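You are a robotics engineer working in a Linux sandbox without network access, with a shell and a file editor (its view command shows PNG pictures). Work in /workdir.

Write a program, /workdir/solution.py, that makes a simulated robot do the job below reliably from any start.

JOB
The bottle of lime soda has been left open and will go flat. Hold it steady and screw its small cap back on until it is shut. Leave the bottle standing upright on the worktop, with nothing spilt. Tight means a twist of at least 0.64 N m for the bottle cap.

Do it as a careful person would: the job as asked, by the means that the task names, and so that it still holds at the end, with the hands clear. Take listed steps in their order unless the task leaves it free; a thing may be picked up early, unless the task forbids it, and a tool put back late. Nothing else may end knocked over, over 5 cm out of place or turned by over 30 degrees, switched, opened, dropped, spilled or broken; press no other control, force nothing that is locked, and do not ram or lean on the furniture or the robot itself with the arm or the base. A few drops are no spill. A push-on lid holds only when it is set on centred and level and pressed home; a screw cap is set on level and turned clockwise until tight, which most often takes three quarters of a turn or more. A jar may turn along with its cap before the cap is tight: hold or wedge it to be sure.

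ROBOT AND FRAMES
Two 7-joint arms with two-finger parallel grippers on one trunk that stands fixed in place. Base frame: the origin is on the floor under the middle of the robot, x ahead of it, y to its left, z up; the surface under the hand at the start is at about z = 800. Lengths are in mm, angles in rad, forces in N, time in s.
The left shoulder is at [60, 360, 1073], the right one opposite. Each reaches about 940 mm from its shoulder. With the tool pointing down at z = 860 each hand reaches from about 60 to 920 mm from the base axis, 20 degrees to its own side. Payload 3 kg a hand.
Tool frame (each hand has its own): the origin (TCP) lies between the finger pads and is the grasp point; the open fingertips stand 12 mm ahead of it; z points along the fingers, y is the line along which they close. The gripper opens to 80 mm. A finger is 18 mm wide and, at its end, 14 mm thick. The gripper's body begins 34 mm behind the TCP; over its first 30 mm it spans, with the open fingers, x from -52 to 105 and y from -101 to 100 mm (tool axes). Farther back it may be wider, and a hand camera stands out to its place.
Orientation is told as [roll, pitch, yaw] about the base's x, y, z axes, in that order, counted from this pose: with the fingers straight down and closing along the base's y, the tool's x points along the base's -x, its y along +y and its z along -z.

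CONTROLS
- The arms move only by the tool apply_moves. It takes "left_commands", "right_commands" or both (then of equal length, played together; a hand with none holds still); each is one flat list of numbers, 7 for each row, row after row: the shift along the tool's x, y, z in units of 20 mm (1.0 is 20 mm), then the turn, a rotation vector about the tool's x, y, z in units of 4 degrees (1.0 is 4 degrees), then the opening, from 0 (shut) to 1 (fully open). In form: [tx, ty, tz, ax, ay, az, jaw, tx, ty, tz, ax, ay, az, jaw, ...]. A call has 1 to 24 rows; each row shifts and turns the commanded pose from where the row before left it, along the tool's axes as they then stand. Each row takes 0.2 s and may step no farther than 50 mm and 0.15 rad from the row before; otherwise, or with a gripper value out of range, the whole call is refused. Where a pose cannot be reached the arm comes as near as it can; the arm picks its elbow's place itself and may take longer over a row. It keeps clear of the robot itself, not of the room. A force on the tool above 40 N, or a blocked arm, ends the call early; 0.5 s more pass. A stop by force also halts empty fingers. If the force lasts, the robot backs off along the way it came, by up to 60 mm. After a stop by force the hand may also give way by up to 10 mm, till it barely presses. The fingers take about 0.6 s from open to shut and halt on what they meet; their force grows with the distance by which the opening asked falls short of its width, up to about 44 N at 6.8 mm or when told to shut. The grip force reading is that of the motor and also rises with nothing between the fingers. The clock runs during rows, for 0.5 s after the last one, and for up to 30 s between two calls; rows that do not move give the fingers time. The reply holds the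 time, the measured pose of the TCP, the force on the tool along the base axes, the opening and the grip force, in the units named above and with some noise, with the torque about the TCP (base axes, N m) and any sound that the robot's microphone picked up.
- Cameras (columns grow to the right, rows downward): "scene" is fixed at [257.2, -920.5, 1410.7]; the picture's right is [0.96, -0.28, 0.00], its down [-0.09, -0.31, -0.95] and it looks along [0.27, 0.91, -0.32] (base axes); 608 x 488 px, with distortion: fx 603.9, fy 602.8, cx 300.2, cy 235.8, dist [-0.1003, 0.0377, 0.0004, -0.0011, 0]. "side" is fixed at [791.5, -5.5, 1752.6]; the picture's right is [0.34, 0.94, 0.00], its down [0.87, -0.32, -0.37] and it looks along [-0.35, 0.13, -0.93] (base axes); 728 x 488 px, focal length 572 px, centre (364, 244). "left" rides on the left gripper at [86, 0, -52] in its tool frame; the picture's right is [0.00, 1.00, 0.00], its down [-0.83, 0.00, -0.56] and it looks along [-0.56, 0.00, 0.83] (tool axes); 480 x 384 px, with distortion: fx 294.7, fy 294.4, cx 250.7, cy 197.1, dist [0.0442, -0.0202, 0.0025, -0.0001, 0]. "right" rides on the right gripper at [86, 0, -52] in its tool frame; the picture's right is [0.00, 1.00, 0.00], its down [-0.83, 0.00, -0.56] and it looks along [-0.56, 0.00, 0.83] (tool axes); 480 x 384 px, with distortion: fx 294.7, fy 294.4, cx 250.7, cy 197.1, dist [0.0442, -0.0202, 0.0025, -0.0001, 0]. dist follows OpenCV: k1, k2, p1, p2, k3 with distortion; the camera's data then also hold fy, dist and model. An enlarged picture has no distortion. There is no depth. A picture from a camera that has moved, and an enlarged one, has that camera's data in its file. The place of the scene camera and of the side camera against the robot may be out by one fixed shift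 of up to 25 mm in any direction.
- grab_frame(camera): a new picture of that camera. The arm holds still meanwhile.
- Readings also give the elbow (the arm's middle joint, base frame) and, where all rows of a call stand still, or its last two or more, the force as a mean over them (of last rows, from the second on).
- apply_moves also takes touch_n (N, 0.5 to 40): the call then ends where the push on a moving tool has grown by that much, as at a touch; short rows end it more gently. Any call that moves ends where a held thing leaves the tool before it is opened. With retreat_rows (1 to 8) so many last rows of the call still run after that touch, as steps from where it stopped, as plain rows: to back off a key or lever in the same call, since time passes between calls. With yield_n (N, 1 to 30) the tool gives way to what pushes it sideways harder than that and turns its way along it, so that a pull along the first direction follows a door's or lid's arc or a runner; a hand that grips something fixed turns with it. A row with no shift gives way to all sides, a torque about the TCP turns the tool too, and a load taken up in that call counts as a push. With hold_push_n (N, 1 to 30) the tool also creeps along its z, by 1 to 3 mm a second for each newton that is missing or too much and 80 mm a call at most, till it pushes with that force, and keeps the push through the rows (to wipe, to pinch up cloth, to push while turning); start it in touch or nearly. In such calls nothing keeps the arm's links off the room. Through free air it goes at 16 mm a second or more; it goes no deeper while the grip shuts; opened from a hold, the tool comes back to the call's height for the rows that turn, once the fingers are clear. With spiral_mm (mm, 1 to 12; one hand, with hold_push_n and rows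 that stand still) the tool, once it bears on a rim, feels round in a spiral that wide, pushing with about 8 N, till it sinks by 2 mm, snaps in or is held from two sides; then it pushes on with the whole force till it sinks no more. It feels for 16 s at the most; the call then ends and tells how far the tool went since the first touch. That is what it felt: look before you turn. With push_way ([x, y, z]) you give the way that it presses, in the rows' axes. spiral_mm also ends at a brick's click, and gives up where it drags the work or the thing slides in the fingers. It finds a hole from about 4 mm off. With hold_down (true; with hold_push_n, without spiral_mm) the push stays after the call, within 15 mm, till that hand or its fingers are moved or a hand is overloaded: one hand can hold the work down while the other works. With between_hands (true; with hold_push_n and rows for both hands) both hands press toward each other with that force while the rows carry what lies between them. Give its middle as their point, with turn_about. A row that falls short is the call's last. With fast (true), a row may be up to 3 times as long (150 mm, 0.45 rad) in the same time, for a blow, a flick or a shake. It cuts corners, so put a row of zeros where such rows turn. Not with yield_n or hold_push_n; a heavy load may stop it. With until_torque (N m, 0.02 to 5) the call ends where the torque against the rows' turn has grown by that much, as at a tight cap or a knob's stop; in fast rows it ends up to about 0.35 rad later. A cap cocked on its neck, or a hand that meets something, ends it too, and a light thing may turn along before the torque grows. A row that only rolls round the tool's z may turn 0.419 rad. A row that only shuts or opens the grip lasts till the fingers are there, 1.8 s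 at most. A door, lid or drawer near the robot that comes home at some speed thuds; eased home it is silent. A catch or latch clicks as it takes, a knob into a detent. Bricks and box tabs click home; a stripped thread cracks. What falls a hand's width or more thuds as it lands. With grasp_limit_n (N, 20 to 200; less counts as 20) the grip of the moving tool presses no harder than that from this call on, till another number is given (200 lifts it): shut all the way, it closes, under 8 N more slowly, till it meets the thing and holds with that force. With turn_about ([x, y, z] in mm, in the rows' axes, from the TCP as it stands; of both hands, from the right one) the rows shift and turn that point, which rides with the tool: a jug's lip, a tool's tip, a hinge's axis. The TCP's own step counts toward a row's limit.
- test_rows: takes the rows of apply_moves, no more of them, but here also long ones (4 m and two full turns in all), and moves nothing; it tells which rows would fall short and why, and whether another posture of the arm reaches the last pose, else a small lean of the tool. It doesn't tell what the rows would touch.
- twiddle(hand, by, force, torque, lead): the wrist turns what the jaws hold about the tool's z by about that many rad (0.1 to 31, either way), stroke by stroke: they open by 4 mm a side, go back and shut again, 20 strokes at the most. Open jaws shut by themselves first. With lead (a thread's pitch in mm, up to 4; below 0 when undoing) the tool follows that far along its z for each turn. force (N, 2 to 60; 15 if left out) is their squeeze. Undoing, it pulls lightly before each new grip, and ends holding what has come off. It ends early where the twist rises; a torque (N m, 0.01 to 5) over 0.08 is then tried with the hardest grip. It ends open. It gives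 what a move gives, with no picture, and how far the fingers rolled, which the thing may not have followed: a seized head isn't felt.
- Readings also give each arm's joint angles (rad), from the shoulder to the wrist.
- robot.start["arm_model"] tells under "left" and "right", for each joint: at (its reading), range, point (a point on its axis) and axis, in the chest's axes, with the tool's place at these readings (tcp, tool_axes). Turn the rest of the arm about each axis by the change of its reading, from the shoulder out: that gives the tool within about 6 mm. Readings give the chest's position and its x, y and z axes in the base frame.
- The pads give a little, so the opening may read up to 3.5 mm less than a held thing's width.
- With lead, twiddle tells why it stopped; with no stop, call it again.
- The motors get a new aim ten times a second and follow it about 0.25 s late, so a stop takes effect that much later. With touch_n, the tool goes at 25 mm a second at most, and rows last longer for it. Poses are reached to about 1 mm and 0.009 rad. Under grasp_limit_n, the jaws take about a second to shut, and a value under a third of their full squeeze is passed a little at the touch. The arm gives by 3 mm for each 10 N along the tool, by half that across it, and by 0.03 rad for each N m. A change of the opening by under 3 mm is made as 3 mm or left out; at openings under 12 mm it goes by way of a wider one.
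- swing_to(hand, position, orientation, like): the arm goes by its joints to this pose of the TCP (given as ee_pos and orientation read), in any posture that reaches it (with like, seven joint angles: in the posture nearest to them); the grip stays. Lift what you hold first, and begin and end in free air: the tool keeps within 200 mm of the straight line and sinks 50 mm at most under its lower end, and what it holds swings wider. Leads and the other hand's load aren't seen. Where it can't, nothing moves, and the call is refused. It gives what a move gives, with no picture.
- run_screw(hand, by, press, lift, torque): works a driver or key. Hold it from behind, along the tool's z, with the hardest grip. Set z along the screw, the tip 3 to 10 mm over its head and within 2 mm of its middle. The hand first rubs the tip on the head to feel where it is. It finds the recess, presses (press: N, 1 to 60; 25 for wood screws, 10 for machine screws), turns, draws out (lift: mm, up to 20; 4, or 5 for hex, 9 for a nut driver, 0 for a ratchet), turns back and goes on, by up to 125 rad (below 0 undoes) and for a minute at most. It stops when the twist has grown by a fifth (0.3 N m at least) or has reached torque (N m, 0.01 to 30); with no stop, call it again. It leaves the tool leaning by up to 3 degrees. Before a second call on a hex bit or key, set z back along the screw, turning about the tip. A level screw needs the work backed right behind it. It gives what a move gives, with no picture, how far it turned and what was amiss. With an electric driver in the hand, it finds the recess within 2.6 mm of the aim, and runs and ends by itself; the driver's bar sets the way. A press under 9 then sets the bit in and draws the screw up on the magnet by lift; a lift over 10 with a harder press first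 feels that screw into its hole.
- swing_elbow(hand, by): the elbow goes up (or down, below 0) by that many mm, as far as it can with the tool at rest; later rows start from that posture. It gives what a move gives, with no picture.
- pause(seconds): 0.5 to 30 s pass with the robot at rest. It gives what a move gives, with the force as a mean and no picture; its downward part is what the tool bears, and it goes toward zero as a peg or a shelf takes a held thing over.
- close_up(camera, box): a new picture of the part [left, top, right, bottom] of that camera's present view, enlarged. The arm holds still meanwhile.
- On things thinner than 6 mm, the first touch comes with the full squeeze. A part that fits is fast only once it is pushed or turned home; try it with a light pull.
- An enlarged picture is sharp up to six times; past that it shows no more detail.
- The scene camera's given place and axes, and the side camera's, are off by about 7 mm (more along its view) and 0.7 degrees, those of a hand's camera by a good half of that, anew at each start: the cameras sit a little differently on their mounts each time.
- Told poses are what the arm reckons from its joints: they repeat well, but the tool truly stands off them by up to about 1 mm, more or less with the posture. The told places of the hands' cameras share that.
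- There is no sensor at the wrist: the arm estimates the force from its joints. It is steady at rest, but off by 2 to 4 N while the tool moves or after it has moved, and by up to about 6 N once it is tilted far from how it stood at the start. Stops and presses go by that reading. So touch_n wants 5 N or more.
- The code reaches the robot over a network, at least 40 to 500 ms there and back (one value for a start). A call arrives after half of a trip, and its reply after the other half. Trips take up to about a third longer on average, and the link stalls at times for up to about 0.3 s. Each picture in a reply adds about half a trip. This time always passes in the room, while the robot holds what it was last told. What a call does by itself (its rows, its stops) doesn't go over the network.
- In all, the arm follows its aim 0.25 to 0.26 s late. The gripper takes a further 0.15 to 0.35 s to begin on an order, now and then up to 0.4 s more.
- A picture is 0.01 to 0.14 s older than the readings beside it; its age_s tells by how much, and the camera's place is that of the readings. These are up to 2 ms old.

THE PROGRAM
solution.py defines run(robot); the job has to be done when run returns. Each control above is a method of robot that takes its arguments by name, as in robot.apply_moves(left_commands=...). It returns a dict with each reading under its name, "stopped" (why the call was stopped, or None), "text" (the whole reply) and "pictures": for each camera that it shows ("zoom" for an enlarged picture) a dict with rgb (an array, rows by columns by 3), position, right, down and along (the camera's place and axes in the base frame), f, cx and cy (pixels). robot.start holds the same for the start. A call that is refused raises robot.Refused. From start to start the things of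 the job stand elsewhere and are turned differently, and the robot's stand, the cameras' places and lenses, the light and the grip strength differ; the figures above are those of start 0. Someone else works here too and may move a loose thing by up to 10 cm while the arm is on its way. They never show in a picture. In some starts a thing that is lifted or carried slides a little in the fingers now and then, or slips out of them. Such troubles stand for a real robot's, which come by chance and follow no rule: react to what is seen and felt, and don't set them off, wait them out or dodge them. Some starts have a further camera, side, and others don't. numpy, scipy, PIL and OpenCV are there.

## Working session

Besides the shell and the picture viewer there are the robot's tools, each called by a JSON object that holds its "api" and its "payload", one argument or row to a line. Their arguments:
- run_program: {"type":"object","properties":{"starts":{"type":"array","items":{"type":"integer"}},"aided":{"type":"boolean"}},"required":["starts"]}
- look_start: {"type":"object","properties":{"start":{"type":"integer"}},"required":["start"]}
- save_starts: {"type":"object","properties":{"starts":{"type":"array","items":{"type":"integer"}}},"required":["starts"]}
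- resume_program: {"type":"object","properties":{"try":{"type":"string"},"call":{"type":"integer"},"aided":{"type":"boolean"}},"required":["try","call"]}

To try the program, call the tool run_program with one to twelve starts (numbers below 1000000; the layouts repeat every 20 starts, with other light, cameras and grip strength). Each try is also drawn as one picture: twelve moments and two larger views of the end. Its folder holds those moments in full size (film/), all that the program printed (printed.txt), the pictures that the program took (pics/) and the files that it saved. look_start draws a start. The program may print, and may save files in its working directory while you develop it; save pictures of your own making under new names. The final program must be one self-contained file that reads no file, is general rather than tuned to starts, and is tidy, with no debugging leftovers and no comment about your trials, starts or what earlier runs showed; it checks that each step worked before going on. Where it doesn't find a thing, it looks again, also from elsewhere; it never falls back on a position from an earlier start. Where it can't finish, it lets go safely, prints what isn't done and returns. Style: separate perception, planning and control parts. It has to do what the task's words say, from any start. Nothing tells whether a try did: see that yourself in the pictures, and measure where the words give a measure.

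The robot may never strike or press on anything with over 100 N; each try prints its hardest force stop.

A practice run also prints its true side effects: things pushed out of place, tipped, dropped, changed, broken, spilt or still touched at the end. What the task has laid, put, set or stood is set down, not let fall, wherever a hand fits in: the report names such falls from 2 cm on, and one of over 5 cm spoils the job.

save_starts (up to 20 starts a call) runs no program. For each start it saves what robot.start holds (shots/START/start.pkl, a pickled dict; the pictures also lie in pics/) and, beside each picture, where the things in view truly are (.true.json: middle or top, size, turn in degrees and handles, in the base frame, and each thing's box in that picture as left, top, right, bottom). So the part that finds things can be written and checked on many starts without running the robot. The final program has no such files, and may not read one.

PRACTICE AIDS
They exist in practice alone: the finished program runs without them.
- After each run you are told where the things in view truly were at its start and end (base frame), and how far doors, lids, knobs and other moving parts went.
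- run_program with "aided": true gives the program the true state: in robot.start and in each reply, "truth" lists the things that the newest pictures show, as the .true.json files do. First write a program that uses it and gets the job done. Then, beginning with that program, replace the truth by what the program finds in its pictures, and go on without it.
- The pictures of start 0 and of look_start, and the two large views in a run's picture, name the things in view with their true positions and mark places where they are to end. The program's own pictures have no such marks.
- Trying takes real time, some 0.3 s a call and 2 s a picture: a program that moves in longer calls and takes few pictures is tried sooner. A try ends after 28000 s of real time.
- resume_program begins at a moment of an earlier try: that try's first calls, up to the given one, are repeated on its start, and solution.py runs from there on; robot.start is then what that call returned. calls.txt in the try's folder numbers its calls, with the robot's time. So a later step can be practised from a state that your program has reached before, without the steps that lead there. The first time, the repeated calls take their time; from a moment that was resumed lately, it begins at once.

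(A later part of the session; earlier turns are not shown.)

```bash
cd /workdir && cat src/50_plan*
```

```text
# ------------------------------------------------------------------ planning

TRAVEL_HEIGHT = WORKTOP + 420.0     # for the TCP; clear of all that stands on the worktop
THING_HEIGHT = 100.0                # taken for every thing on the map
HOLD_HEIGHT, CARRY_HEIGHT = 88.0, 138.0     # where the bottle is gripped: below the turning hand, or above things
BOTTLE_AHEAD = 4.0                  # of the TCP, so that the bottle clears the palm
SIDE_STANDOFF = 160.0               # where the approach to the bottle begins
CARRY_LEG = 22.0                    # so short that a bottle whose foot drags all the way still doesn't topple
NECK_HOVER = BOTTLE_HEIGHT + 50.0
TIPPING_LEANS = ((-0.82, 0.58), (-0.82, 0.2), (-0.45, 0.58))    # any farther and the hand meets the worktop
SIDE_POSTURE = np.array([-0.66, 0.77, 0.91, 2.33, 2.43, 0.99, -0.27])
TOP_POSTURE = np.array([0.3, 0.4, 0.0, 1.5, 0.0, 1.25, 0.0])
HAND_BALLS = np.array([[0, y, -67, 33] for y in (-70, -35, 0, 35, 70)]
                      + [[0, s * y, z, 14] for s in (-1, 1) for y, z in ((47, 0), (54, -22))]
                      + [[0, 0, -120, 46], [0, 0, -190, 56], [86, 0, -52, 26], [48, 0, -75, 22], [-24, 0, -66, 30]], float)


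class ArmModel:
    """An arm's joints as the robot tells them: where they put the tool, and which posture reaches a pose."""

    def __init__(self, start, name):
        model = start["arm_model"][name]
        chest, frame = np.array(start["chest position"]), np.array(start["chest axes"])
        self.rest = np.array(model["at"])
        self.low, self.high = np.array(model["range"]).T
        self.low[3] = 0.7           # a straighter elbow gains no reach and controls badly
        self.high[2] = 1.4          # with the upper arm rolled farther, the shoulder may flip over on the way down
        self.points = np.array(model["point"]) @ frame + chest
        self.directions = unit(np.array(model["axis"]) @ frame)
        self.tcp = np.array(model["tcp"]) @ frame + chest
        self.axes = Rotation.from_matrix((np.array(model["tool_axes"]) @ frame).T).as_matrix()
        self.shoulder = self.points[0]
        self.side = np.sign(self.shoulder[1])
        self.roll_sense = np.sign(self.directions[6] @ self.axes[:, 2])

    def forward(self, joints):
        """The TCP, the tool's axes, and a point on and the direction of each joint's axis."""
        rotation, shift, points, directions = np.eye(3), np.zeros(3), [], []
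        for point, direction, angle in zip(self.points, self.directions, joints - self.rest):
            points.append(rotation @ point + shift)
            directions.append(rotation @ direction)
            rotation = rotation @ turn(direction, angle)
            shift = points[-1] - rotation @ point
        return rotation @ self.tcp + shift, rotation @ self.axes, np.array(points), np.array(directions)

    def solve(self, place, axes, joints):
        """A posture near the given one that reaches the pose, or None."""
        for _ in range(40):
            tcp, now, points, directions = self.forward(joints)
            miss = np.concatenate([(place - tcp) / 300.0, Rotation.from_matrix(axes @ now.T).as_rotvec()])
            if np.linalg.norm(miss) < 2e-3:
                return joints
            jacobian = np.vstack([np.cross(directions, tcp - points).T / 300.0, directions.T])
            step = jacobian.T @ np.linalg.solve(jacobian @ jacobian.T + 1e-3 * np.eye(6), miss)
            joints = np.clip(joints + step * min(1.0, 0.5 / np.abs(step).max()), self.low + 0.08, self.high - 0.08)
        return None

    def follow(self, poses, kind):
        """The postures along poses, the first of the same kind as the given posture; None if one is out of reach."""
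        swing = bearing(poses[0][0] - self.shoulder) - bearing(self.forward(kind)[0] - self.shoulder)
        postures = [kind + np.eye(7)[0] * swing * self.directions[0][2]]
        for place, axes in poses:
            postures.append(self.solve(place, axes, postures[-1]))
            if postures[-1] is None:
                return None
        return postures[1:]

    def raised(self, joints):
        """The posture at the travel height over that one's pose, drawn in if the arm is too short; or None."""
        place, axes = self.forward(joints)[:2]
        inward = unit(at_height(self.shoulder - place, 0.0))
        for back in (0.0, 40.0, 80.0, 120.0, 160.0):
            posture = self.solve(at_height(place, TRAVEL_HEIGHT) + back * inward, axes, joints)
            if posture is not None and posture[3] > self.low[3] + 0.2:
                return posture
        return None

    def strain(self, joints):
        """A cost that grows as joints come near their limits."""
        return 60.0 * np.exp(-np.minimum(joints - self.low, self.high - joints) / 0.2).sum()

    def balls(self, joints):
        """Rows of centre and radius of balls that cover the hand, the wrist and the forearm."""
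        tcp, axes, points, _ = self.forward(joints)
        forearm = np.column_stack([np.linspace(points[3], points[4], 5), [75, 62, 62, 68, 72]])
        return np.concatenate([hand_balls(tcp, axes), forearm])


@dataclass
class Scene:
    """The bottle's foot, the cap where it was last seen lying (None once it is on the neck), and the map."""
    bottle: np.ndarray
    cap: LooseCap
    ground: WorktopMap


@dataclass
class Grasp:
    """An arm, its tool's heading and lean, the postures at the grasp and high over its approach, and the cost."""
    arm: ArmModel
    heading: float
    lean: float
    joints: np.ndarray
    entry: np.ndarray
    cost: float


def hand_balls(tcp, axes):
    return np.column_stack([HAND_BALLS[:, :3] @ axes.T + tcp, HAND_BALLS[:, 3]])


def bottle_balls(foot):
    return np.array([[*(foot + z * UP), r] for z, r in ((30, 35), (60, 35), (90, 35), (120, 35), (150, 35), (195, 24))])


def clearance(balls, others):
    between = np.linalg.norm(balls[:, None, :3] - others[None, :, :3], axis=-1)
    return np.min(between - balls[:, None, 3] - others[None, :, 3], initial=np.inf)


def crowding(balls, ground):
    """A cost for how far the balls reach into the space of the things on the map."""
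    above = np.maximum(balls[:, 2] - WORKTOP - THING_HEIGHT, 0.0)
    radius = np.sqrt(np.maximum(balls[:, 3] ** 2 - above ** 2, 0.0))
    return 4.0 * np.max(np.maximum(radius + 30.0 - ground.gap(balls), 0.0) * (radius > 0))


def cheapest(options):
    return min((option for option in options if option is not None), key=lambda option: option.cost, default=None)


def side_pose(bottle, height, heading, back=0.0):
    return bottle + height * UP - (back + BOTTLE_AHEAD) * way(heading), from_side(heading)


def top_pose(cap, heading, lean, back=0.0):
    axes = from_above(heading, lean)
    return cap.place + (CAP_BELOW + 3.5 * abs(np.sin(lean))) * UP - back * axes[:, 2], axes


def plan_side_grasps(arm, bottle, height, ground):
    """The ways to grip the bottle from the side at that height, the cheapest first."""
    grasps = []
    for slant in np.radians(np.arange(-20.0, 61.0, 10.0)):
        heading = bearing(bottle - arm.shoulder) - arm.side * slant
        poses = [side_pose(bottle, height, heading, back) for back in (0.0, SIDE_STANDOFF / 2, SIDE_STANDOFF)]
        postures = arm.follow(poses + [(at_height(poses[-1][0], TRAVEL_HEIGHT), poses[-1][1])], SIDE_POSTURE)
        if postures is not None:
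            balls = np.concatenate([arm.balls(joints) for joints in postures[:-1]])
            if np.min(balls[:, 2] - balls[:, 3]) > WORKTOP + 20.0:
                cost = max(map(arm.strain, postures)) + crowding(balls, ground) + 20.0 * abs(slant - 0.3)
                grasps.append(Grasp(arm, heading, 0.0, postures[0], postures[-1], cost))
    return sorted(grasps, key=lambda grasp: grasp.cost)


def grip_headings(arm, cap, span):
    """The headings within that span of the arm's own from which the fingers close squarely on the cap."""
    ahead = bearing(cap.place - arm.shoulder)
    quarters = wrapped(bearing(cap.crown) - ahead + np.pi / 2 * np.arange(4))
    slants = np.radians(np.arange(-90.0, 91.0, 15.0)) if cap.is_flat else quarters
    return ahead + slants[np.abs(slants) <= span]


def plan_top_grasp(arm, cap, headings, lean, obstacles, ground):
    """The cheapest way to grip the cap from those headings, with that lean, clear of the obstacles; or None."""
    grasps = []
    for heading in headings:
        poses = [top_pose(cap, heading, lean, back) for back in (0.0, 60.0, 120.0, 190.0, 250.0)]
        balls = np.concatenate([hand_balls(*pose) for pose in poses])
        room, slant = clearance(balls, obstacles), wrapped(heading - bearing(cap.place - arm.shoulder))
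        if room > 15.0:
            cost = 2.0 * max(50.0 - room, 0.0) + 0.5 * crowding(balls, ground) + 10.0 * abs(slant)
            grasps.append((cost, heading, poses))
    for cost, heading, poses in sorted(grasps, key=lambda grasp: grasp[0])[:3]:
        postures = arm.follow(poses, TOP_POSTURE)
        entry = None if postures is None else arm.raised(postures[-1])
        if entry is not None and clearance(arm.balls(postures[0]), obstacles) > 15.0:
            return Grasp(arm, heading, lean, postures[0], entry, cost + arm.strain(postures[-1]) / 2)
    return None


def plan_pick(arm, scene, obstacles, lean=0.0):
    """The cheapest way to grip the cap with that lean, or None."""
    headings = grip_headings(arm, scene.cap, 1.6 if lean == 0.0 else 0.8)
    return plan_top_grasp(arm, scene.cap, headings, lean, obstacles, scene.ground)


@dataclass
class Capping:
    """How one hand holds the bottle and the other gets at the cap, on the worktop or on the neck."""
    hold: Grasp
    pick: Grasp
    cost: float


def plan_capping(holder, turner, bottle, scene):
    """How to cap the bottle if it stood at that place, or None."""
    heading = bearing(bottle - turner.shoulder)
    over = turner.follow([(bottle + NECK_HOVER * UP, from_above(heading))], TOP_POSTURE)
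    entry = None if over is None else turner.raised(over[0])
    if entry is None:
        return None
    plans = []
    for hold in plan_side_grasps(holder, bottle, HOLD_HEIGHT, scene.ground)[:4]:
        balls, cost = holder.balls(hold.joints), hold.cost + turner.strain(over[0])
        if scene.cap is None:
            return Capping(hold, Grasp(turner, heading, 0.0, over[0], entry, 0.0), cost)
        pick = plan_pick(turner, scene, np.concatenate([balls, bottle_balls(bottle)]))
        if pick is not None:
            plans.append(Capping(hold, pick, cost + pick.cost))
    return cheapest(plans)


def pairings(arms, scene):
    """Both ways to cast the arms as holder and turner; first the one whose turner is nearer to the cap."""
    cap = scene.bottle if scene.cap is None else scene.cap.place
    return sorted([arms, arms[::-1]], key=lambda pair: apart(pair[1].shoulder, cap))


def plan_in_place(arms, scene):
    """The best way to cap the bottle where it stands, or None."""
    return cheapest(plan_capping(holder, turner, scene.bottle, scene) for holder, turner in pairings(arms, scene))


@dataclass
class Carry:
    """How the bottle is gripped for carrying, and the places and headings that it goes through."""
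    grasp: Grasp
    stations: list
    cost: float


def bottle_route(start, end, scene):
    """The middle place of the best way for the bottle, straight or with one bend, and that way's cost."""
    offsets = np.arange(-160.0, 161.0, 20.0)
    bends = (start + end) / 2 + np.stack(np.meshgrid(offsets, offsets, [0.0]), axis=-1).reshape(-1, 3)
    ways = np.concatenate([np.linspace(start, bends, 12), np.linspace(bends, end, 12)])
    room = scene.ground.room(ways)
    if scene.cap is not None:
        room = np.minimum(room, apart(ways, scene.cap.place) - CAP_RADIUS)
    wanted = np.minimum(BOTTLE_RADIUS + 30.0, room[0] + 0.3 * apart(ways, start))
    costs = 0.3 * (apart(start, bends) + apart(bends, end)) + 8.0 * np.max(np.maximum(wanted - room, 0.0), axis=0)
    costs += 0.02 * apart(bends, (start + end) / 2)
    return bends[np.argmin(costs)], costs.min()


def plan_carry(arm, grasps, end, scene):
    """How an arm that has these ways to grip the bottle brings it to the end place, or None."""
    arrivals = plan_side_grasps(arm, end, CARRY_HEIGHT, scene.ground) if grasps else []
    if not arrivals:
        return None
    grasp, arrival = grasps[0], arrivals[0]
    bend, cost = bottle_route(scene.bottle, end, scene)
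    places = [place for a, b in ((scene.bottle, bend), (bend, end))
              for place in np.linspace(a, b, int(apart(a, b) / CARRY_LEG) + 2)[1:]]
    stations = list(zip(places, np.linspace(grasp.heading, arrival.heading, len(places) + 1)[1:]))
    postures = arm.follow([side_pose(place, CARRY_HEIGHT, heading) for place, heading in stations], grasp.joints)
    if postures is None:
        return None
    cost += grasp.cost + 0.5 * arrival.cost + max(crowding(arm.balls(joints), scene.ground) for joints in postures)
    return Carry(grasp, stations, cost)


def best_places(cost_of, count):
    """Up to so many places on the worktop, well apart, the cheapest first."""
    across, along = np.arange(450.0, 900.0, 20.0), np.arange(-400.0, 401.0, 20.0)
    places = np.stack(np.meshgrid(across, along, [WORKTOP]), axis=-1).reshape(-1, 3)
    costs = cost_of(places)
    for _ in range(count):
        if np.isfinite(costs.min()):
            place = places[np.argmin(costs)]
            costs[apart(places, place) < 45.0] = np.inf
            yield place


def shortfall(value, wanted):
    return np.maximum(wanted - value, 0.0)


def standing_cost(places, scene):
    """A cost for bringing the bottle to each place, infinite where it has no room to stand."""
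    room = scene.ground.room(places) - BOTTLE_RADIUS
    return np.where(room < 18.0, np.inf, 0.3 * apart(places, scene.bottle) + 3.0 * shortfall(room, 50.0))


def plan_new_place(holder, turner, scene):
    """The carry to the place where the bottle is best capped, at the cost of both; None if there is no such place."""
    def rough_cost(places):
        beside = np.inf if scene.cap is None else holder.side * (places[:, 1] - scene.cap.place[1])
        return (standing_cost(places, scene) + 2.0 * shortfall(beside, 150.0)
                + 2.0 * shortfall(700.0, apart(places, turner.shoulder))
                + 1.0 * shortfall(760.0, apart(places, holder.shoulder)))

    grasps = {arm: plan_side_grasps(arm, scene.bottle, CARRY_HEIGHT, scene.ground) for arm in (holder, turner)}
    carries = []
    for place in best_places(rough_cost, 12):
        capping = plan_capping(holder, turner, place, scene)
        carry = capping and cheapest(plan_carry(arm, grasps[arm], place, scene) for arm in grasps)
        if carry:
            carry.cost += capping.cost
            carries.append(carry)
        if len(carries) == 4:
            break
    return cheapest(carries)


def plan_better_place(arms, plan, scene):
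    """A carry for the bottle if there is no plan for it where it stands, or a poor one and a better place."""
    if plan and plan.cost < 80.0:
        return None
    carry = next(filter(None, (plan_new_place(holder, turner, scene) for holder, turner in pairings(arms, scene))), None)
    return carry if carry and (plan is None or carry.cost < plan.cost) else None


def cap_is_ready(arms, scene):
    """Whether the cap is on the neck, or lies open end down where a hand can come straight down on it."""
    no_obstacles = np.empty((0, 4))
    return scene.cap is None or (scene.cap.is_upright and any(plan_pick(arm, scene, no_obstacles) for arm in arms))


@dataclass
class Tipping:
    """A grasp from above, and the backward and the forward lean between which the hand swings the cap."""
    grasp: Grasp
    leans: tuple
    cost: float


def plan_tipping_by(arm, heading, scene):
    """The best way for that arm to tip the cap over from that heading, or None."""
    cap, obstacles, plans = scene.cap, bottle_balls(scene.bottle), []
    grasp = plan_top_grasp(arm, cap, [heading], 0.0, obstacles, scene.ground)
    if grasp is None:
        return None
    for leans in TIPPING_LEANS[:1] if cap.is_flat else TIPPING_LEANS:
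        postures = arm.follow([top_pose(cap, heading, lean) for lean in np.linspace(*leans, 5)[::-1]], grasp.joints)
        if postures is not None:
            balls = np.concatenate([arm.balls(joints) for joints in postures])
            if clearance(balls, obstacles) > 20.0 and crowding(balls, scene.ground) < 60.0:
                cost = grasp.cost + max(map(arm.strain, postures)) - 40.0 * (leans[1] - leans[0])
                plans.append(Tipping(grasp, leans, cost))
    return cheapest(plans)


def plan_tipping(arms, scene):
    """How to tip a cap over where it lies: from its crown onto its side, or from its side onto its edge; or None."""
    cap = scene.cap
    return cheapest(plan_tipping_by(arm, heading, scene) for arm in arms for heading in grip_headings(arm, cap, 1.8)
                    if not cap.is_upright and (cap.is_flat or abs(cap.crown @ way(heading)) > 0.9))


def cap_places(arm, near, scene):
    """Places with room all round for the cap, near the given one, in the arm's easy reach and on its side."""
    def cost(places):
        room = scene.ground.room(places)
        return (0.3 * apart(places, near) + 2.0 * shortfall(630.0, apart(places, arm.shoulder))
                + 5.0 * shortfall(room, 100.0) + 50.0 * shortfall(room, 45.0) + shortfall(scene.ground.gap(places), 170.0)
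                + 2.0 * shortfall(arm.side * (places[:, 1] - scene.bottle[1]), 260.0))

    return list(best_places(cost, 6))


@dataclass
class Fetch:
    """A grasp of the cap, and the place and the heading at which the hand sets it down."""
    grasp: Grasp
    place: np.ndarray
    heading: float


def plan_fetch(arms, scene):
    """How to bring the cap to where it is ready or can be tipped, leaning no more than need be; or None."""
    obstacles = bottle_balls(scene.bottle)
    picks = (plan_pick(arm, scene, obstacles, lean) for lean in (0.0, 0.3, 0.55) for _, arm in pairings(arms, scene))
    for grasp in filter(None, picks):
        for place in cap_places(grasp.arm, scene.cap.place, scene):
            for spin in (0.0,) if scene.cap.is_flat else (0.0, 0.5, -0.5, 1.0, -1.0):
                then = Scene(scene.bottle, LooseCap(place, turn(UP, spin) @ scene.cap.crown), scene.ground)
                heading = grasp.heading + spin
                if (plan_top_grasp(grasp.arm, then.cap, [heading], grasp.lean, obstacles, scene.ground)
                        and (cap_is_ready(arms, then) or plan_tipping(arms, then))):
                    return Fetch(grasp, place, heading)
    return None


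def plan_clearing(arms, scene):
    """A carry that takes the bottle farther from the cap, so that a hand has room there; or None."""
    wanted = apart(scene.bottle, scene.cap.place) + 130.0

    def cost(places):
        return standing_cost(places, scene) + 3.0 * shortfall(apart(places, scene.cap.place), wanted)

    grasps = {arm: plan_side_grasps(arm, scene.bottle, CARRY_HEIGHT, scene.ground) for arm in arms}
    carries = (cheapest(plan_carry(arm, grasps[arm], place, scene) for arm in arms) for place in best_places(cost, 8))
    return next(filter(None, carries), None) if wanted < 500.0 else None


def low_way_is_clear(tcp, axes, place, end_axes, scene):
    """Whether a hand can go level to a place without meeting the bottle or coming nearer to other things."""
    spin = Rotation.from_matrix(end_axes @ axes.T).as_rotvec()
    stations = [hand_balls(tcp + part * at_height(place - tcp, 0.0), Rotation.from_rotvec(part * spin).as_matrix() @ axes)
                for part in np.linspace(0.0, 1.0, 10)]
    balls = np.concatenate(stations)
    return (clearance(balls, bottle_balls(scene.bottle)) > 15.0
            and crowding(balls, scene.ground) <= max(crowding(stations[end], scene.ground) for end in (0, -1)))
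```

```bash
cd /workdir && cat src/60_control*
```

```text
# ------------------------------------------------------------------ control

class Setback(Exception):
    """A step did not work out; the hands stand back and the job is taken up afresh."""


class Impasse(Exception):
    """The job can't be finished, and no further attempt would help."""


class Hand:
    """One arm with its gripper and its camera. Both hands share the newest readings."""

    def __init__(self, robot, readings, name):
        self.robot, self.readings, self.name = robot, readings, name
        self.arm = ArmModel(readings, name)
        self.opening = 1.0
        self.picture = readings["pictures"][name]
        self.mount, self.mount_support = Mount.as_told(self.picture, self.place, self.axes), 0.0

    def reading(self, what):
        return np.array(self.readings[f"{self.name}_{what}"], float)

    @property
    def place(self):
        return self.reading("ee_pos")

    @property
    def axes(self):
        return axes_of(self.reading("orientation"))

    @property
    def joints(self):
        return self.reading("joint angles")

    @property
    def width(self):
        return float(self.reading("grip_width"))

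    @property
    def heading(self):
        """Where the camera looks, for a hand whose fingers point down."""
        return bearing(-self.axes[:, 0])

    @property
    def is_level(self):
        return abs(self.axes[2, 2]) < 0.5

    @property
    def is_high(self):
        return self.place[2] > TRAVEL_HEIGHT - 40.0

    def roll_room(self, sense):
        """How far the wrist can still roll about the tool's z: clockwise (1) or backward (-1)."""
        return abs((self.arm.high if sense * self.arm.roll_sense > 0 else self.arm.low)[6] - self.joints[6])

    def call(self, control, **arguments):
        try:
            reply = getattr(self.robot, control)(**arguments)
        except self.robot.Refused as refusal:
            raise Setback(f"{control} was refused: {refusal}") from None
        self.readings.update(reply)
        return reply

    def view_of(self, picture):
        return View(picture, self.mount, self.place, self.axes)

    def settle(self):
        """Lets the arm come to rest, so that its readings tell where the camera is."""
        self.call("pause", seconds=0.5)

    def whole_view(self):
        """A view of all that the camera sees; the open fingers in it tell how the camera truly sits."""
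        self.settle()
        picture = self.call("grab_frame", camera=self.name)["pictures"][self.name]
        fit = fit_mount_error(self.view_of(picture), self.width)
        if fit.support > max(self.mount_support + 0.05, 0.5):
            self.mount, self.mount_support = self.mount.corrected(fit.values), fit.support
        return self.view_of(picture)

    def part_view(self, box):
        reply = self.call("close_up", camera=self.name, box=[float(side) for side in box])
        return self.view_of(reply["pictures"]["zoom"])

    def close_up(self, points, zoom=6.0):
        """A view that takes in the points, enlarged by that much at the most."""
        self.settle()
        view = self.view_of(self.picture)
        pixels = view.project(points)
        low, high = pixels.min(axis=0), pixels.max(axis=0)
        half = view.size * np.clip(np.max((high - low + 8.0) / view.size), 1.0 / zoom, 1.0) / 2
        middle = np.clip((low + high) / 2, half, view.size - half)
        return self.part_view([*(middle - half), *(middle + half)])

    def play(self, steps, **options):
        """Plays steps (a shift and a turn in the tool's axes each); gives the reason of a stop, or None."""
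        rows = [[*(shift / 20.0), *(np.degrees(spin) / 4.0), self.opening] for shift, spin in steps]
        for first in range(0, len(rows), 24):
            commands = [float(value) for row in rows[first:first + 24] for value in row]
            stop = self.call("apply_moves", **{f"{self.name}_commands": commands}, **options)["stopped"]
            if stop:
                return stop
        return None

    def steps_to(self, place, axes, stride):
        """Equal steps to a pose. A turn smaller than the wrist's own play is left out: it would only overshoot."""
        shift = (place - self.place) @ self.axes
        spin = Rotation.from_matrix(self.axes.T @ axes).as_rotvec()
        spin *= np.linalg.norm(spin) > 0.012
        count = max(1, int(np.ceil(max(np.linalg.norm(shift), 280.0 * np.linalg.norm(spin)) / stride)))
        return [(shift @ Rotation.from_rotvec(spin * index / count).as_matrix() / count, spin / count)
                for index in range(count)]

    def is_at(self, place, axes, within):
        angle = Rotation.from_matrix(self.axes.T @ axes).magnitude()
        return np.linalg.norm(place - self.place) < within and angle < max(0.015, 0.01 * within)

    def move(self, place, axes=None, stride=35.0, within=3.0):
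        """Goes straight to a pose through free air."""
        axes = self.axes if axes is None else axes
        for _ in range(4):
            if self.is_at(place, axes, within):
                return
            stop = self.play(self.steps_to(place, axes, stride))
            if stop:
                raise Setback(f"the {self.name} hand was {stop}")
            if not self.is_at(place, axes, 15.0):
                break
        if not self.is_at(place, axes, within + 3.0):
            raise Setback(f"the {self.name} hand fell short of its aim")

    def feel(self, place, axes=None, stride=3.0, force=6.0):
        """Goes gently toward a pose, and tells whether it met something on the way."""
        stop = self.play(self.steps_to(place, self.axes if axes is None else axes, stride), touch_n=force)
        if stop and "as much as was asked" not in stop:
            raise Setback(f"the {self.name} hand was {stop}")
        return bool(stop)

    def lower_onto(self, z):
        """Lowers what is held until it bears on something, at about the TCP's height z or above."""
        for _ in range(3):
            before = self.place[2]
            touched = self.feel(at_height(self.place, z - 3.0))
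            if not touched or self.place[2] < z + 1.0 or self.place[2] > before - 1.0:
                return

    def draw_back(self):
        """Goes above the bottle's height: a level hand straight up, another one back along its fingers."""
        out = UP if self.is_level else -self.axes[:, 2]
        self.move(self.place + out / out[2] * max(WORKTOP + NECK_HOVER - self.place[2], 0.0), stride=25.0, within=10.0)

    def rise(self):
        """Goes up to the travel height; it draws in, if it has to, only once it is above the bottle."""
        if not self.is_high:
            self.draw_back()
            posture = self.arm.raised(self.joints)
            aim = self.place if posture is None else self.arm.forward(posture)[0]
            self.move(at_height(aim, TRAVEL_HEIGHT), within=15.0)

    def swing(self, posture):
        """Rises, and goes by its joints to a posture in free air."""
        self.rise()
        place, axes = self.arm.forward(posture)[:2]
        stop = self.call("swing_to", hand=self.name, position=place.tolist(), orientation=orientation_of(axes),
                         like=posture.tolist())["stopped"]
        if stop:
            raise Setback(f"the {self.name} hand's swing was {stop}")

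    def wait_at(self, x, y, heading=0.0):
        """Goes with the fingers down to a place high over the worktop; y and heading count toward its own side."""
        pose = np.array([x, self.arm.side * y, TRAVEL_HEIGHT]), from_above(self.arm.side * heading)
        if not self.is_at(*pose, 10.0):
            self.swing(self.arm.follow([pose], TOP_POSTURE)[0])

    def grip(self, opening, force=200.0):
        """Opens or shuts the fingers, and waits for them."""
        self.opening = opening
        self.play([(np.zeros(3), np.zeros(3))], grasp_limit_n=force)
        self.play([(np.zeros(3), np.zeros(3))])

    def roll(self, angle, stride, centre=None, lead=0.0, **options):
        """Turns clockwise about the tool's z, or the upright through a centre, and sinks by the lead for each turn.

        Gives the reason of a stop, or None.
        """
        axis = UP if centre is None else -UP @ self.axes
        offset = np.zeros(3) if centre is None else (centre - self.place) @ self.axes
        count = max(1, int(np.ceil(abs(angle) / stride)))
        part = angle / count
        shift = offset - turn(axis, part) @ offset + axis * lead * part / (2 * np.pi)
        return self.play([(shift, axis * part)] * count, **options)
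```

```bash
cd /workdir && sed -n 1,300p src/70_job*
```

```text
# ------------------------------------------------------------------ the job: looking

LOOKOUTS = ((560.0, 230.0, 0.0), (470.0, 330.0, -0.6), (600.0, 200.0, 0.6), (400.0, 200.0, 0.0), (680.0, 260.0, -0.3))
PARKING = (420.0, 440.0)
TILES = ((0, 0, 260, 208), (220, 0, 480, 208), (0, 176, 260, 384), (220, 176, 480, 384))
MOVED = 25.0            # a thing found farther than this from its place calls for a new plan


def on_worktop(place):
    """A measured place, put on the worktop unless it is farther from it than measuring errs."""
    return at_height(place, WORKTOP) if abs(place[2] - WORKTOP) < 3.0 else place


def measure_bottle(hand, guess, reach):
    view = hand.close_up(cylinder_points(guess + 75.0 * UP, BOTTLE_RADIUS + reach, 70.0))
    return fit_upright(view, label_outline, guess, 3.0, reach)


def view_neck(hand, bottle):
    return hand.close_up(cylinder_points(bottle + RING_LOW * UP, CAP_RADIUS + 10.0, 32.0))


def tell_ends(hand, cap):
    """The cap the right way round, from a view that it fills, so that the exposure suits it."""
    view = hand.close_up(cap.points(2.0), zoom=16.0)
    return with_ends_told(view, fit_loose_cap(view, cap, 4.0).values)


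def find_bottle(views):
    """The bottle's foot and whether the cap is on its neck, from the whole views and closer looks; or None."""
    guesses = {hand: spot_bottle(view) for hand, view in views.items()}
    fits = {hand: measure_bottle(hand, guess, 20.0) for hand, guess in guesses.items() if guess is not None}
    for hand in sorted(fits, key=lambda hand: -fits[hand].support):
        if fits[hand].support > 0.4:
            foot = at_height(fits[hand].values, WORKTOP)
            view = view_neck(hand, foot)
            bare, capped = fit_neck(view, foot, whole=True), fit_capped_neck(view, foot)
            print("neck %.2f %.2f %.2f" % (fits[hand].support, bare.support, capped.support))  # dbg
            if max(bare.support, capped.support) > 0.6:
                return foot, capped.support > bare.support
    return None


def find_cap(views, bottle):
    """The loose cap, from the hands' whole views and closer looks; or None.

    The ends of a cap on its side don't show well from above, so they are not told apart here.
    """
    looks = [(hand, hand.close_up(guesses[0].points(14.0)), guesses) for hand, view in views.items()
             for guesses in spot_caps(view, finger_mask(view) | bottle_mask(view, bottle))[:3]]
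    fits = [(fit_loose_cap(view, guesses[0], 12.0), hand) for hand, view, guesses in looks]
    if all(fit.support < 0.88 for fit, _ in fits):
        fits += [(fit_loose_cap(view, guess, 12.0), hand) for hand, view, guesses in looks for guess in guesses[1:]]
    fit, hand = max(fits, key=lambda entry: entry[0].support, default=(None, None))
    if fit is None or fit.support < 0.7:
        return None
    print("cap %.2f" % fit.support, end=" ")  # dbg
    return tell_ends(hand, fit.values) if fit.values.is_flat else fit.values


def survey(hands):
    """Looks over the worktop, from more places if need be, until it has found the bottle and the cap."""
    tiles, found = [], None
    for lookout in LOOKOUTS:
        for hand in sorted(hands, key=lambda hand: hand.arm.side * hand.place[1]):
            hand.wait_at(*lookout)
        views = {hand: hand.whole_view() for hand in hands}
        tiles += [hand.part_view(box) for hand in hands for box in TILES]
        found = find_bottle(views) or found
        if found:
            bottle, capped = found
            cap = None if capped else find_cap(views, bottle)
            if capped or cap is not None:
                return Scene(bottle, cap, WorktopMap(tiles, bottle, cap))
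    raise Impasse("the cap is nowhere to be seen" if found else "no upright bottle is to be seen")


# ------------------------------------------------------------------ the job: the bottle

BOTTLE_GRIP = 24.0      # a harder squeeze digs into the thin wall
BOTTLE_LIFT = 10.0


def look_at_bottle(hand, scene):
    fit = measure_bottle(hand, scene.bottle, 15.0)
    if fit.support < 0.5 or apart(fit.values, scene.bottle) > MOVED:
        raise Setback("the bottle doesn't stand where it did")
    scene.bottle = on_worktop(fit.values)


def approach_bottle(hand, height, heading, scene):
    """Brings the open fingers round the bottle from the side, looking as it goes."""
    for back in (SIDE_STANDOFF, 105.0, 55.0) if hand.is_high else (55.0,):
        hand.move(*side_pose(scene.bottle, height, heading, back))
        look_at_bottle(hand, scene)
    hand.move(*side_pose(scene.bottle, height, heading, 55.0), within=1.5)
    hand.move(*side_pose(scene.bottle, height, heading), stride=12.0, within=1.0)


def grip_bottle(hand, height, heading, scene):
    """Grips the bottle that stands between the open fingers, from that heading."""
    hand.move(*side_pose(scene.bottle, height, heading), stride=12.0, within=1.0)
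    hand.grip(0.0, BOTTLE_GRIP)
    if abs(hand.width - 2 * BOTTLE_RADIUS + 6.0) > 6.0:
        raise Setback("the bottle is not between the fingers")


def release_bottle(hand):
    """Opens the fingers. If one of them hangs on, the hand must stay: it would drag the bottle along."""
    for _ in range(4):
        hand.grip(1.0)
        if hand.width > 78.8:
            return
    raise Impasse("a finger doesn't come free of the bottle")


def hold_bottle(hand, grasp, scene):
    """Grips the bottle across two facets, where it is narrowest and doesn't turn in the fingers.

    Trial grips from three headings tell where they lie. The hand then turns back to its heading with the bottle.
    """
    hand.swing(grasp.entry)
    approach_bottle(hand, HOLD_HEIGHT, grasp.heading, scene)
    phases, widths = np.radians([0.0, -120.0, 120.0]), []
    for phase in phases:
        grip_bottle(hand, HOLD_HEIGHT, grasp.heading + phase / BOTTLE_FACETS, scene)
        widths.append(hand.width)
        release_bottle(hand)
    narrowest = np.angle(-np.exp(1j * phases) @ widths) / BOTTLE_FACETS
    grip_bottle(hand, HOLD_HEIGHT, grasp.heading + narrowest + 0.03, scene)
    hand.move(*side_pose(scene.bottle, HOLD_HEIGHT, grasp.heading), stride=10.0, within=1.0)
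    print("facets", widths, "%.0f" % np.degrees(narrowest), hand.width)  # dbg


class Load:
    """The bottle in a hand that carries it, watched through that hand's camera."""

    def __init__(self, hand, scene):
        self.hand = hand
        fit = fit_upright(self.view(), lambda eye: ring_outline(eye, True), scene.bottle, 3.0, 8.0)
        if fit.support < 0.5:
            raise Setback("the gripped bottle's neck doesn't show")
        points = np.array([at_height(fit.values, hand.place[2]), fit.values + RING_TOP * UP])
        self.first = self.now = HeldBottle(*(points - hand.place) @ hand.axes)

    def view(self):
        return self.hand.close_up(cylinder_points(self.hand.place + 25.0 * UP, 30.0, 45.0))

    def has_slid(self):
        """Looks at the bottle; one that doesn't show counts as slid."""
        fit = fit_held_bottle(self.view(), self.now)
        if fit.support > 0.5:
            self.now = HeldBottle(self.first.pivot, fit.values)
        moved = self.now.ring - self.first.ring  # dbg
        if fit.support < 0.7 or np.linalg.norm(moved) > 1.5: print("load", moved, "%.2f" % fit.support)  # dbg
        return fit.support <= 0.5 or np.linalg.norm(self.now.ring - self.first.ring) > 3.0

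    def pose(self):
        """The middle of the bottle's foot, and its axis."""
        axis = self.hand.axes @ self.now.axis
        below = CARRY_HEIGHT + self.first.length - self.now.length
        return self.hand.place + BOTTLE_AHEAD * self.hand.axes[:, 2] - below * axis, axis


def stand_bottle(hand, load, scene):
    """Sets the carried bottle upright if it has swung, lowers it onto the worktop and opens the fingers."""
    for _ in range(3):
        foot, axis = load.pose()
        if np.linalg.norm(np.cross(axis, UP)) < 0.035:
            break
        spin = levelling(axis)
        hand.move(at_height(foot, scene.bottle[2] + 5.0) + spin @ (hand.place - foot), spin @ hand.axes, stride=6.0)
        load.has_slid()
    foot = load.pose()[0]
    hand.lower_onto(hand.place[2] - max(foot[2] - scene.bottle[2], 0.0))
    scene.bottle = at_height(foot, scene.bottle[2])
    release_bottle(hand)


def carry_bottle(hand, carry, scene):
    """Carries the bottle just above the worktop, leg by leg. If it slides, it is stood down and gripped anew."""
    hand.swing(carry.grasp.entry)
    stations, heading = list(carry.stations), carry.grasp.heading
    for _ in range(6):
        approach_bottle(hand, CARRY_HEIGHT, heading, scene)
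        grip_bottle(hand, CARRY_HEIGHT, heading, scene)
        load = Load(hand, scene)
        try:
            hand.move(hand.place + BOTTLE_LIFT * UP, stride=3.0, within=1.5)
            while not load.has_slid() and stations:
                place, heading = stations.pop(0)
                hand.move(*side_pose(at_height(place, scene.bottle[2]), CARRY_HEIGHT + BOTTLE_LIFT, heading), stride=8.0)
        finally:
            stand_bottle(hand, load, scene)
        if not stations:
            leave_bottle(hand, scene)
            return
        back_off(hand, scene)
    raise Setback("the bottle keeps sliding in the fingers")


def back_off(hand, scene):
    """Lets go of the standing bottle and draws the hand straight back, seeing that the bottle doesn't come along."""
    release_bottle(hand)
    start, forward = hand.place, unit(at_height(hand.axes[:, 2], 0.0))
    gap = (scene.bottle - start) @ forward
    if gap < 20.0:
        hand.move(start - 30.0 * forward, stride=10.0)
        fit = measure_bottle(hand, scene.bottle - 15.0 * forward, 25.0)
        print("back %.2f" % fit.support, fit.values - scene.bottle)  # dbg
        if fit.support > 0.4 and (fit.values - hand.place) @ forward < 15.0:
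            hand.move(start, stride=10.0)
            raise Impasse("a finger doesn't come free of the bottle")
    hand.move(start - np.clip(90.0 - gap, 0.0, 110.0) * forward, stride=20.0)


def leave_bottle(hand, scene):
    """Backs off from the bottle, sees that it stands upright by itself, and raises the hand."""
    back_off(hand, scene)
    look_at_bottle(hand, scene)
    hand.rise()


# ------------------------------------------------------------------ the job: the cap

CAP_LIFT = 12.0
LOOSE_GRIP = 0.6        # the opening at which the fingers roll freely round the cap
FREE_TWIST = 0.25       # a cap that turns with less is still running down its thread
TWIST_NOISE = 0.05      # what a single reading may be too high by
AIMED_TWIST, SURE_TWIST = TIGHT + 0.15, TIGHT + 0.1     # with a margin for the arms' bias


def holds_cap(hand):
    return hand.opening == 0.0 and CAP_HEIGHT - 4.0 < hand.width < 2 * CAP_RADIUS + 2.0


def check_cap_held(hand):
    if not holds_cap(hand):
        raise Setback("the cap is not between the fingers")


def shut_on_cap(hand):
    hand.grip(0.0)
    check_cap_held(hand)


def approach_cap(hand, grasp, scene):
    """Comes down over the cap, looking as it goes."""
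    hand.swing(grasp.entry)
    hand.move(*top_pose(scene.cap, grasp.heading, grasp.lean, 250.0), within=10.0)
    for back in (120.0, 40.0):
        hand.move(*top_pose(scene.cap, grasp.heading, grasp.lean, back))
        fit = fit_loose_cap(hand.close_up(scene.cap.points(12.0)), scene.cap, 15.0)
        if fit.support < 0.6 or apart(fit.values.place, scene.cap.place) > MOVED:
            raise Setback("the cap doesn't lie where it did")
        scene.cap = fit.values


def grip_cap(hand, heading, lean, scene):
    """Lowers the open fingers round the cap, to just over the worktop, and grips it."""
    hand.move(*top_pose(scene.cap, heading, lean, 8.0), stride=10.0, within=1.0)
    if hand.feel(*top_pose(scene.cap, heading, lean)):
        hand.move(hand.place + 1.5 * UP, within=1.0)
    shut_on_cap(hand)


def pick_cap(hand, grasp, scene):
    approach_cap(hand, grasp, scene)
    grip_cap(hand, grasp.heading, grasp.lean, scene)


def tip_cap(hand, tipping, scene):
    """Takes the cap with the hand leaning one way and sets it down again with the hand leaning the other way."""
    heading = tipping.grasp.heading
    approach_cap(hand, tipping.grasp, scene)
    cap, above = tell_ends(hand, scene.cap), hand.place
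    if cap.is_upright:
        return
    first, last = tipping.leans if cap.is_flat or cap.crown @ way(heading) > 0 else tipping.leans[::-1]
    print("tip", cap, first, last)  # dbg
    try:
        hand.move(above, from_above(heading, first), stride=25.0)
        grip_cap(hand, heading, first, scene)
        hand.move(hand.place + CAP_LIFT * UP, stride=6.0)
        hand.move(hand.place, from_above(heading, last), stride=25.0)
        hand.lower_onto(cap.place[2] + CAP_BELOW + 4.0)
        hand.grip(1.0)
    finally:
        hand.move(above)
        hand.move(above, from_above(heading), stride=25.0)


def put_cap_down(hand, place, axes, scene):
    """Sets the held cap down on a bare place, keeping it low if the way there is clear."""
    if low_way_is_clear(hand.place, hand.axes, place, axes, scene):
        hand.move(hand.place + CAP_LIFT * UP, stride=6.0)
    else:
        hand.draw_back()
    hand.move(at_height(place, hand.place[2]), axes, stride=25.0, within=10.0)
    hand.move(place + (CAP_BELOW + CAP_LIFT) * UP)
```

```bash
cd /workdir && sed -n 301,600p src/70_job*
```

```text
    hand.lower_onto(place[2] + CAP_BELOW)
    hand.grip(1.0)


def fetch_cap(hand, fetch, scene):
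    pick_cap(hand, fetch.grasp, scene)
    put_cap_down(hand, fetch.place, from_above(fetch.heading, fetch.grasp.lean), scene)


def hover_over_neck(hand, scene):
    """Goes over the neck with the camera looking away from the shoulder; a wound-up wrist unwinds first."""
    hand.draw_back()
    if min(hand.roll_room(1), hand.roll_room(-1)) < 1.2:
        hand.roll((hand.roll_room(1) - hand.roll_room(-1)) / 2, 0.2)
    hand.move(scene.bottle + NECK_HOVER * UP, from_above(bearing(scene.bottle - hand.arm.shoulder)), stride=25.0)


def look_at_neck(hand, scene):
    """Measures the held cap and the neck under it in one picture, so that the camera's errors cancel."""
    check_cap_held(hand)
    view = hand.close_up(np.concatenate([cylinder_points(scene.bottle + RING_LOW * UP, RING_OUTER + 4.0, 4.0),
                                         cylinder_points(hand.place, CAP_RADIUS + 4.0, 5.0)]))
    cap, ring = fit_held_cap(view), fit_neck(view, scene.bottle)
    if min(cap.support, ring.support) < 0.45:
        raise Setback("the cap or the neck doesn't show where it should")
    scene.bottle = ring.values
    return HeldCap(*cap.values)


def seat_cap(hand, scene):
    """Sets the held cap level on the neck and starts its thread; gives the middle of its open edge."""
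    heading = bearing(scene.bottle - hand.arm.shoulder)
    hover_over_neck(hand, scene)
    held = look_at_neck(hand, scene)
    hand.move(*held.pose_at(scene.bottle + (BOTTLE_HEIGHT + 9.0) * UP, heading), stride=10.0)
    for attempt in range(3):
        held = look_at_neck(hand, scene)
        hand.move(*held.pose_at(scene.bottle + (BOTTLE_HEIGHT + 3.0) * UP, heading), stride=10.0, within=0.6)
        hand.feel(*held.pose_at(scene.bottle + (CAP_SEATED - 4.0) * UP, heading), stride=2.0)
        edge = held.edge(hand.place, hand.axes)
        print("seat", edge - scene.bottle, np.array(list(vars(held).values())))  # dbg
        if edge[2] < scene.bottle[2] + (BOTTLE_HEIGHT + CAP_SEATED) / 2:
            scene.cap = None
            hand.roll(1.2, 0.1, edge, hold_push_n=5.0)
            return at_height(scene.bottle, edge[2])
        scene.bottle[2] = edge[2] - BOTTLE_HEIGHT
        hand.move(hand.place + 7.0 * UP, stride=4.0)
    raise Setback("the cap doesn't slip over the neck")


def wind_up(hand, edge, sense):
    """Puts the loose fingers round the cap on the neck, ready for a clockwise (1) or a backward (-1) stroke."""
    hand.grip(LOOSE_GRIP)
    hand.move(edge + (CAP_BELOW + 3.0) * UP, from_above(hand.heading), stride=15.0, within=1.5)
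    hand.roll(sense * (0.15 - hand.roll_room(-sense)), 0.4)
    hand.move(edge + CAP_BELOW * UP, from_above(hand.heading), within=0.8)


def unscrew_cap(hand, edge, scene):
    """Turns a cap that sits loose or askew on the neck backward until a light pull lifts it off."""
    for _ in range(4):
        wind_up(hand, edge, -1)
        shut_on_cap(hand)
        hand.roll(0.3 - hand.roll_room(-1), 0.1, lead=THREAD_LEAD)
        edge = at_height(edge, hand.place[2] - CAP_BELOW)
        if not hand.feel(hand.place + 18.0 * UP, force=8.0):
            scene.cap = LooseCap(scene.bottle, UP)
            return
    raise Setback("the cap doesn't come off the neck")


class Gauge:
    """The twist on the cap, as the mean of what the turning and the holding arm feel: their errors are their own."""

    def __init__(self, turner, holder):
        self.turner, self.holder = turner, holder
        self.idle, self.widest = 0.0, holder.width + 1.0

    @property
    def twist(self):
        return (self.turner.reading("ft_torque") - self.holder.reading("ft_torque"))[2] / 2 - self.idle

    @property
    def bottle_turns(self):
        """A bottle that turns along prises the holding fingers apart."""
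        return self.holder.width > self.widest

    def tare(self):
        """Takes what is read while the loose fingers roll clockwise for zero."""
        twists = []
        for _ in range(5):
            self.turner.roll(0.03, 0.03)
            twists.append(self.twist)
        self.idle += np.mean(twists[1:])


def tighten(hand, gauge):
    """Turns on in small steps until the twist is high or the cap proves free; gives the most that it bore.

    The fingers may slide on the cap for a while before they bite again, so a falling twist doesn't end it.
    """
    most = 0.0
    for step in range(60):
        if most > AIMED_TWIST or (step > 3 and most < FREE_TWIST) or hand.roll_room(1) < 0.1 or gauge.bottle_turns:
            break
        before = gauge.twist
        hand.roll(0.04 if before < 0.4 else 0.02, 0.04)
        print("%d" % (100 * gauge.twist), end=" ")  # dbg
        most = max(most, (before + gauge.twist) / 2, gauge.twist - TWIST_NOISE)
    print("|")  # dbg
    return most


def turn_stroke(hand, gauge):
    """Turns the gripped cap as far as the wrist goes or until it is tight; gives the most twist that it bore."""
    twist = tighten(hand, gauge)
    while twist < FREE_TWIST and hand.roll_room(1) > 1.0 and not gauge.bottle_turns:
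        if hand.roll(hand.roll_room(1) - 0.8, 0.1, lead=THREAD_LEAD, until_torque=0.35):
            twist = tighten(hand, gauge)
    return twist


def screw_cap(hand, holder, edge):
    """Turns the cap clockwise, stroke by stroke, until it is tight; gives the most twist that it bore."""
    gauge, twists = Gauge(hand, holder), [0.0]
    for _ in range(8):
        wind_up(hand, edge, 1)
        gauge.tare()
        shut_on_cap(hand)
        twists.append(turn_stroke(hand, gauge))
        if twists[-1] > AIMED_TWIST or sum(twist > 0.5 for twist in twists) == 3 or gauge.bottle_turns:
            break
        edge = at_height(edge, hand.place[2] - CAP_BELOW)
    return max(twists)


def lift_off(hand, scene):
    """Opens the fingers and lifts them off the cap on the neck, without dragging it along."""
    hand.grip(LOOSE_GRIP)
    for _ in range(3):
        if not hand.feel(at_height(hand.place, scene.bottle[2] + NECK_HOVER - 20.0), stride=5.0, force=8.0):
            hand.draw_back()
            return
    raise Setback("the fingers don't come free of the cap")


def look_at_capped_neck(hand, scene):
    """Goes over the neck, and gives the middle of the open edge of the cap on it."""
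    hover_over_neck(hand, scene)
    fit = fit_capped_neck(view_neck(hand, scene.bottle), scene.bottle)
    print("capped", fit.values, round(fit.support, 2))  # dbg
    if fit.support < 0.5:
        raise Setback("the cap doesn't show on the neck")
    return fit.values + scene.bottle[2] * UP


def is_screwed_down(edge, scene):
    return edge[2] < scene.bottle[2] + (CAP_SHUT + CAP_SEATED) / 2


def set_cap_on(hand, grasp, scene):
    """Gets the cap properly onto the neck, wherever it is now; gives the middle of its open edge."""
    if scene.cap is not None:
        pick_cap(hand, grasp, scene)
    else:
        hand.swing(grasp.entry)
        edge = look_at_capped_neck(hand, scene)
        if is_screwed_down(edge, scene):
            return edge
        unscrew_cap(hand, edge, scene)
    return seat_cap(hand, scene)


# ------------------------------------------------------------------ the job: its course

ROUNDS = 20


class Job:
    def __init__(self, robot):
        readings = dict(robot.start)
        self.hands = [Hand(robot, readings, name) for name in HANDS]
        self.arms = [hand.arm for hand in self.hands]
        self.scene = None
        self.tight = False

    def clear_for(self, grasp):
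        """The hand that is to make the grasp, after the other one has gone out of its way."""
        hand, other = sorted(self.hands, key=lambda hand: hand.arm is not grasp.arm)
        other.wait_at(*PARKING)
        return hand, other

    def move_bottle(self, carry):
        carry_bottle(self.clear_for(carry.grasp)[0], carry, self.scene)

    def prepare_cap(self):
        """Takes a cap that lies wrong way up or too far off one step nearer to being ready."""
        scene = self.scene
        tipping = plan_tipping(self.arms, scene)
        fetch = None if tipping else plan_fetch(self.arms, scene)
        carry = None if tipping or fetch else plan_clearing(self.arms, scene)
        print("prepare", scene.cap, tipping and (tipping.grasp.arm.side, round(tipping.grasp.heading, 2), tipping.leans), fetch and (fetch.grasp.arm.side, fetch.grasp.lean, fetch.place), carry and carry.stations[-1][0])  # dbg
        if tipping:
            tip_cap(self.clear_for(tipping.grasp)[0], tipping, scene)
        elif fetch:
            fetch_cap(self.clear_for(fetch.grasp)[0], fetch, scene)
        elif carry:
            self.move_bottle(carry)
        else:
            raise Impasse("no hand can get at the cap")

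    def make_room(self):
        """Brings the bottle to where both hands can work if it isn't there; gives the plan for the capping."""
        plan = plan_in_place(self.arms, self.scene)
        carry = plan_better_place(self.arms, plan, self.scene)
        print("plan", self.scene.bottle[:2], self.scene.cap and self.scene.cap.place[:2], plan and (round(plan.cost), int(plan.hold.arm.side)), carry and (round(carry.cost), int(carry.grasp.arm.side), carry.stations[-1][0][:2]))  # dbg
        if carry:
            self.move_bottle(carry)
            plan = plan_in_place(self.arms, self.scene)
        if plan is None:
            raise Setback("the hands can't both get at the bottle and the cap")
        return plan

    def cap_bottle(self):
        plan, scene = self.make_room(), self.scene
        holder, turner = self.clear_for(plan.hold)
        hold_bottle(holder, plan.hold, scene)
        twist = screw_cap(turner, holder, set_cap_on(turner, plan.pick, scene))
        lift_off(turner, scene)
        print("twist %.2f" % twist, holder.width)  # dbg
        if not is_screwed_down(look_at_capped_neck(turner, scene), scene):
            raise Setback("the cap has not gone down its thread")
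        if twist < SURE_TWIST:
            raise Setback("the cap is not surely tight")
        self.tight = True
        turner.grip(1.0)
        turner.wait_at(*PARKING)
        leave_bottle(holder, scene)

    def stand_back(self):
        """Sets down what the hands hold and draws them clear, the upper one first."""
        scene = self.scene
        for hand in sorted(self.hands, key=lambda hand: hand.is_level):
            if scene is None or hand.is_high:
                continue
            if hand.is_level:
                back_off(hand, scene)
                hand.rise()
                continue
            if scene.cap is not None and holds_cap(hand):
                put_cap_down(hand, cap_places(hand.arm, hand.place, scene)[0], hand.axes, scene)
            elif scene.cap is None and hand.place[2] < scene.bottle[2] + NECK_HOVER - 20.0:
                lift_off(hand, scene)
            hand.grip(1.0)
            hand.wait_at(*PARKING)

    def advance(self):
        """Looks at how things stand and does what comes next; tells whether the job is done."""
        self.stand_back()
        self.scene = survey(self.hands)
        self.tight = self.tight and self.scene.cap is None
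        if not cap_is_ready(self.arms, self.scene):
            self.prepare_cap()
        elif not self.tight:
            self.cap_bottle()
        return self.tight

    def give_up(self):
        try:
            self.stand_back()
        except (Setback, Impasse) as trouble:
            print(f"Not done: the hands are not clear, for {trouble}.")
        if self.tight:
            print("Not done: the cap is tight, but the bottle was not seen standing by itself.")
        else:
            print("Not done: the cap is not screwed on tight.")


def run(robot):
    job = Job(robot)
    for _ in range(ROUNDS):
        try:
            if job.advance():
                print("Done: the cap is tight and the bottle stands upright.")
                return
        except Setback as setback:
            print(f"Setback: {setback}.")
        except Impasse as impasse:
            print(f"Impasse: {impasse}.")
            break
    job.give_up()
```

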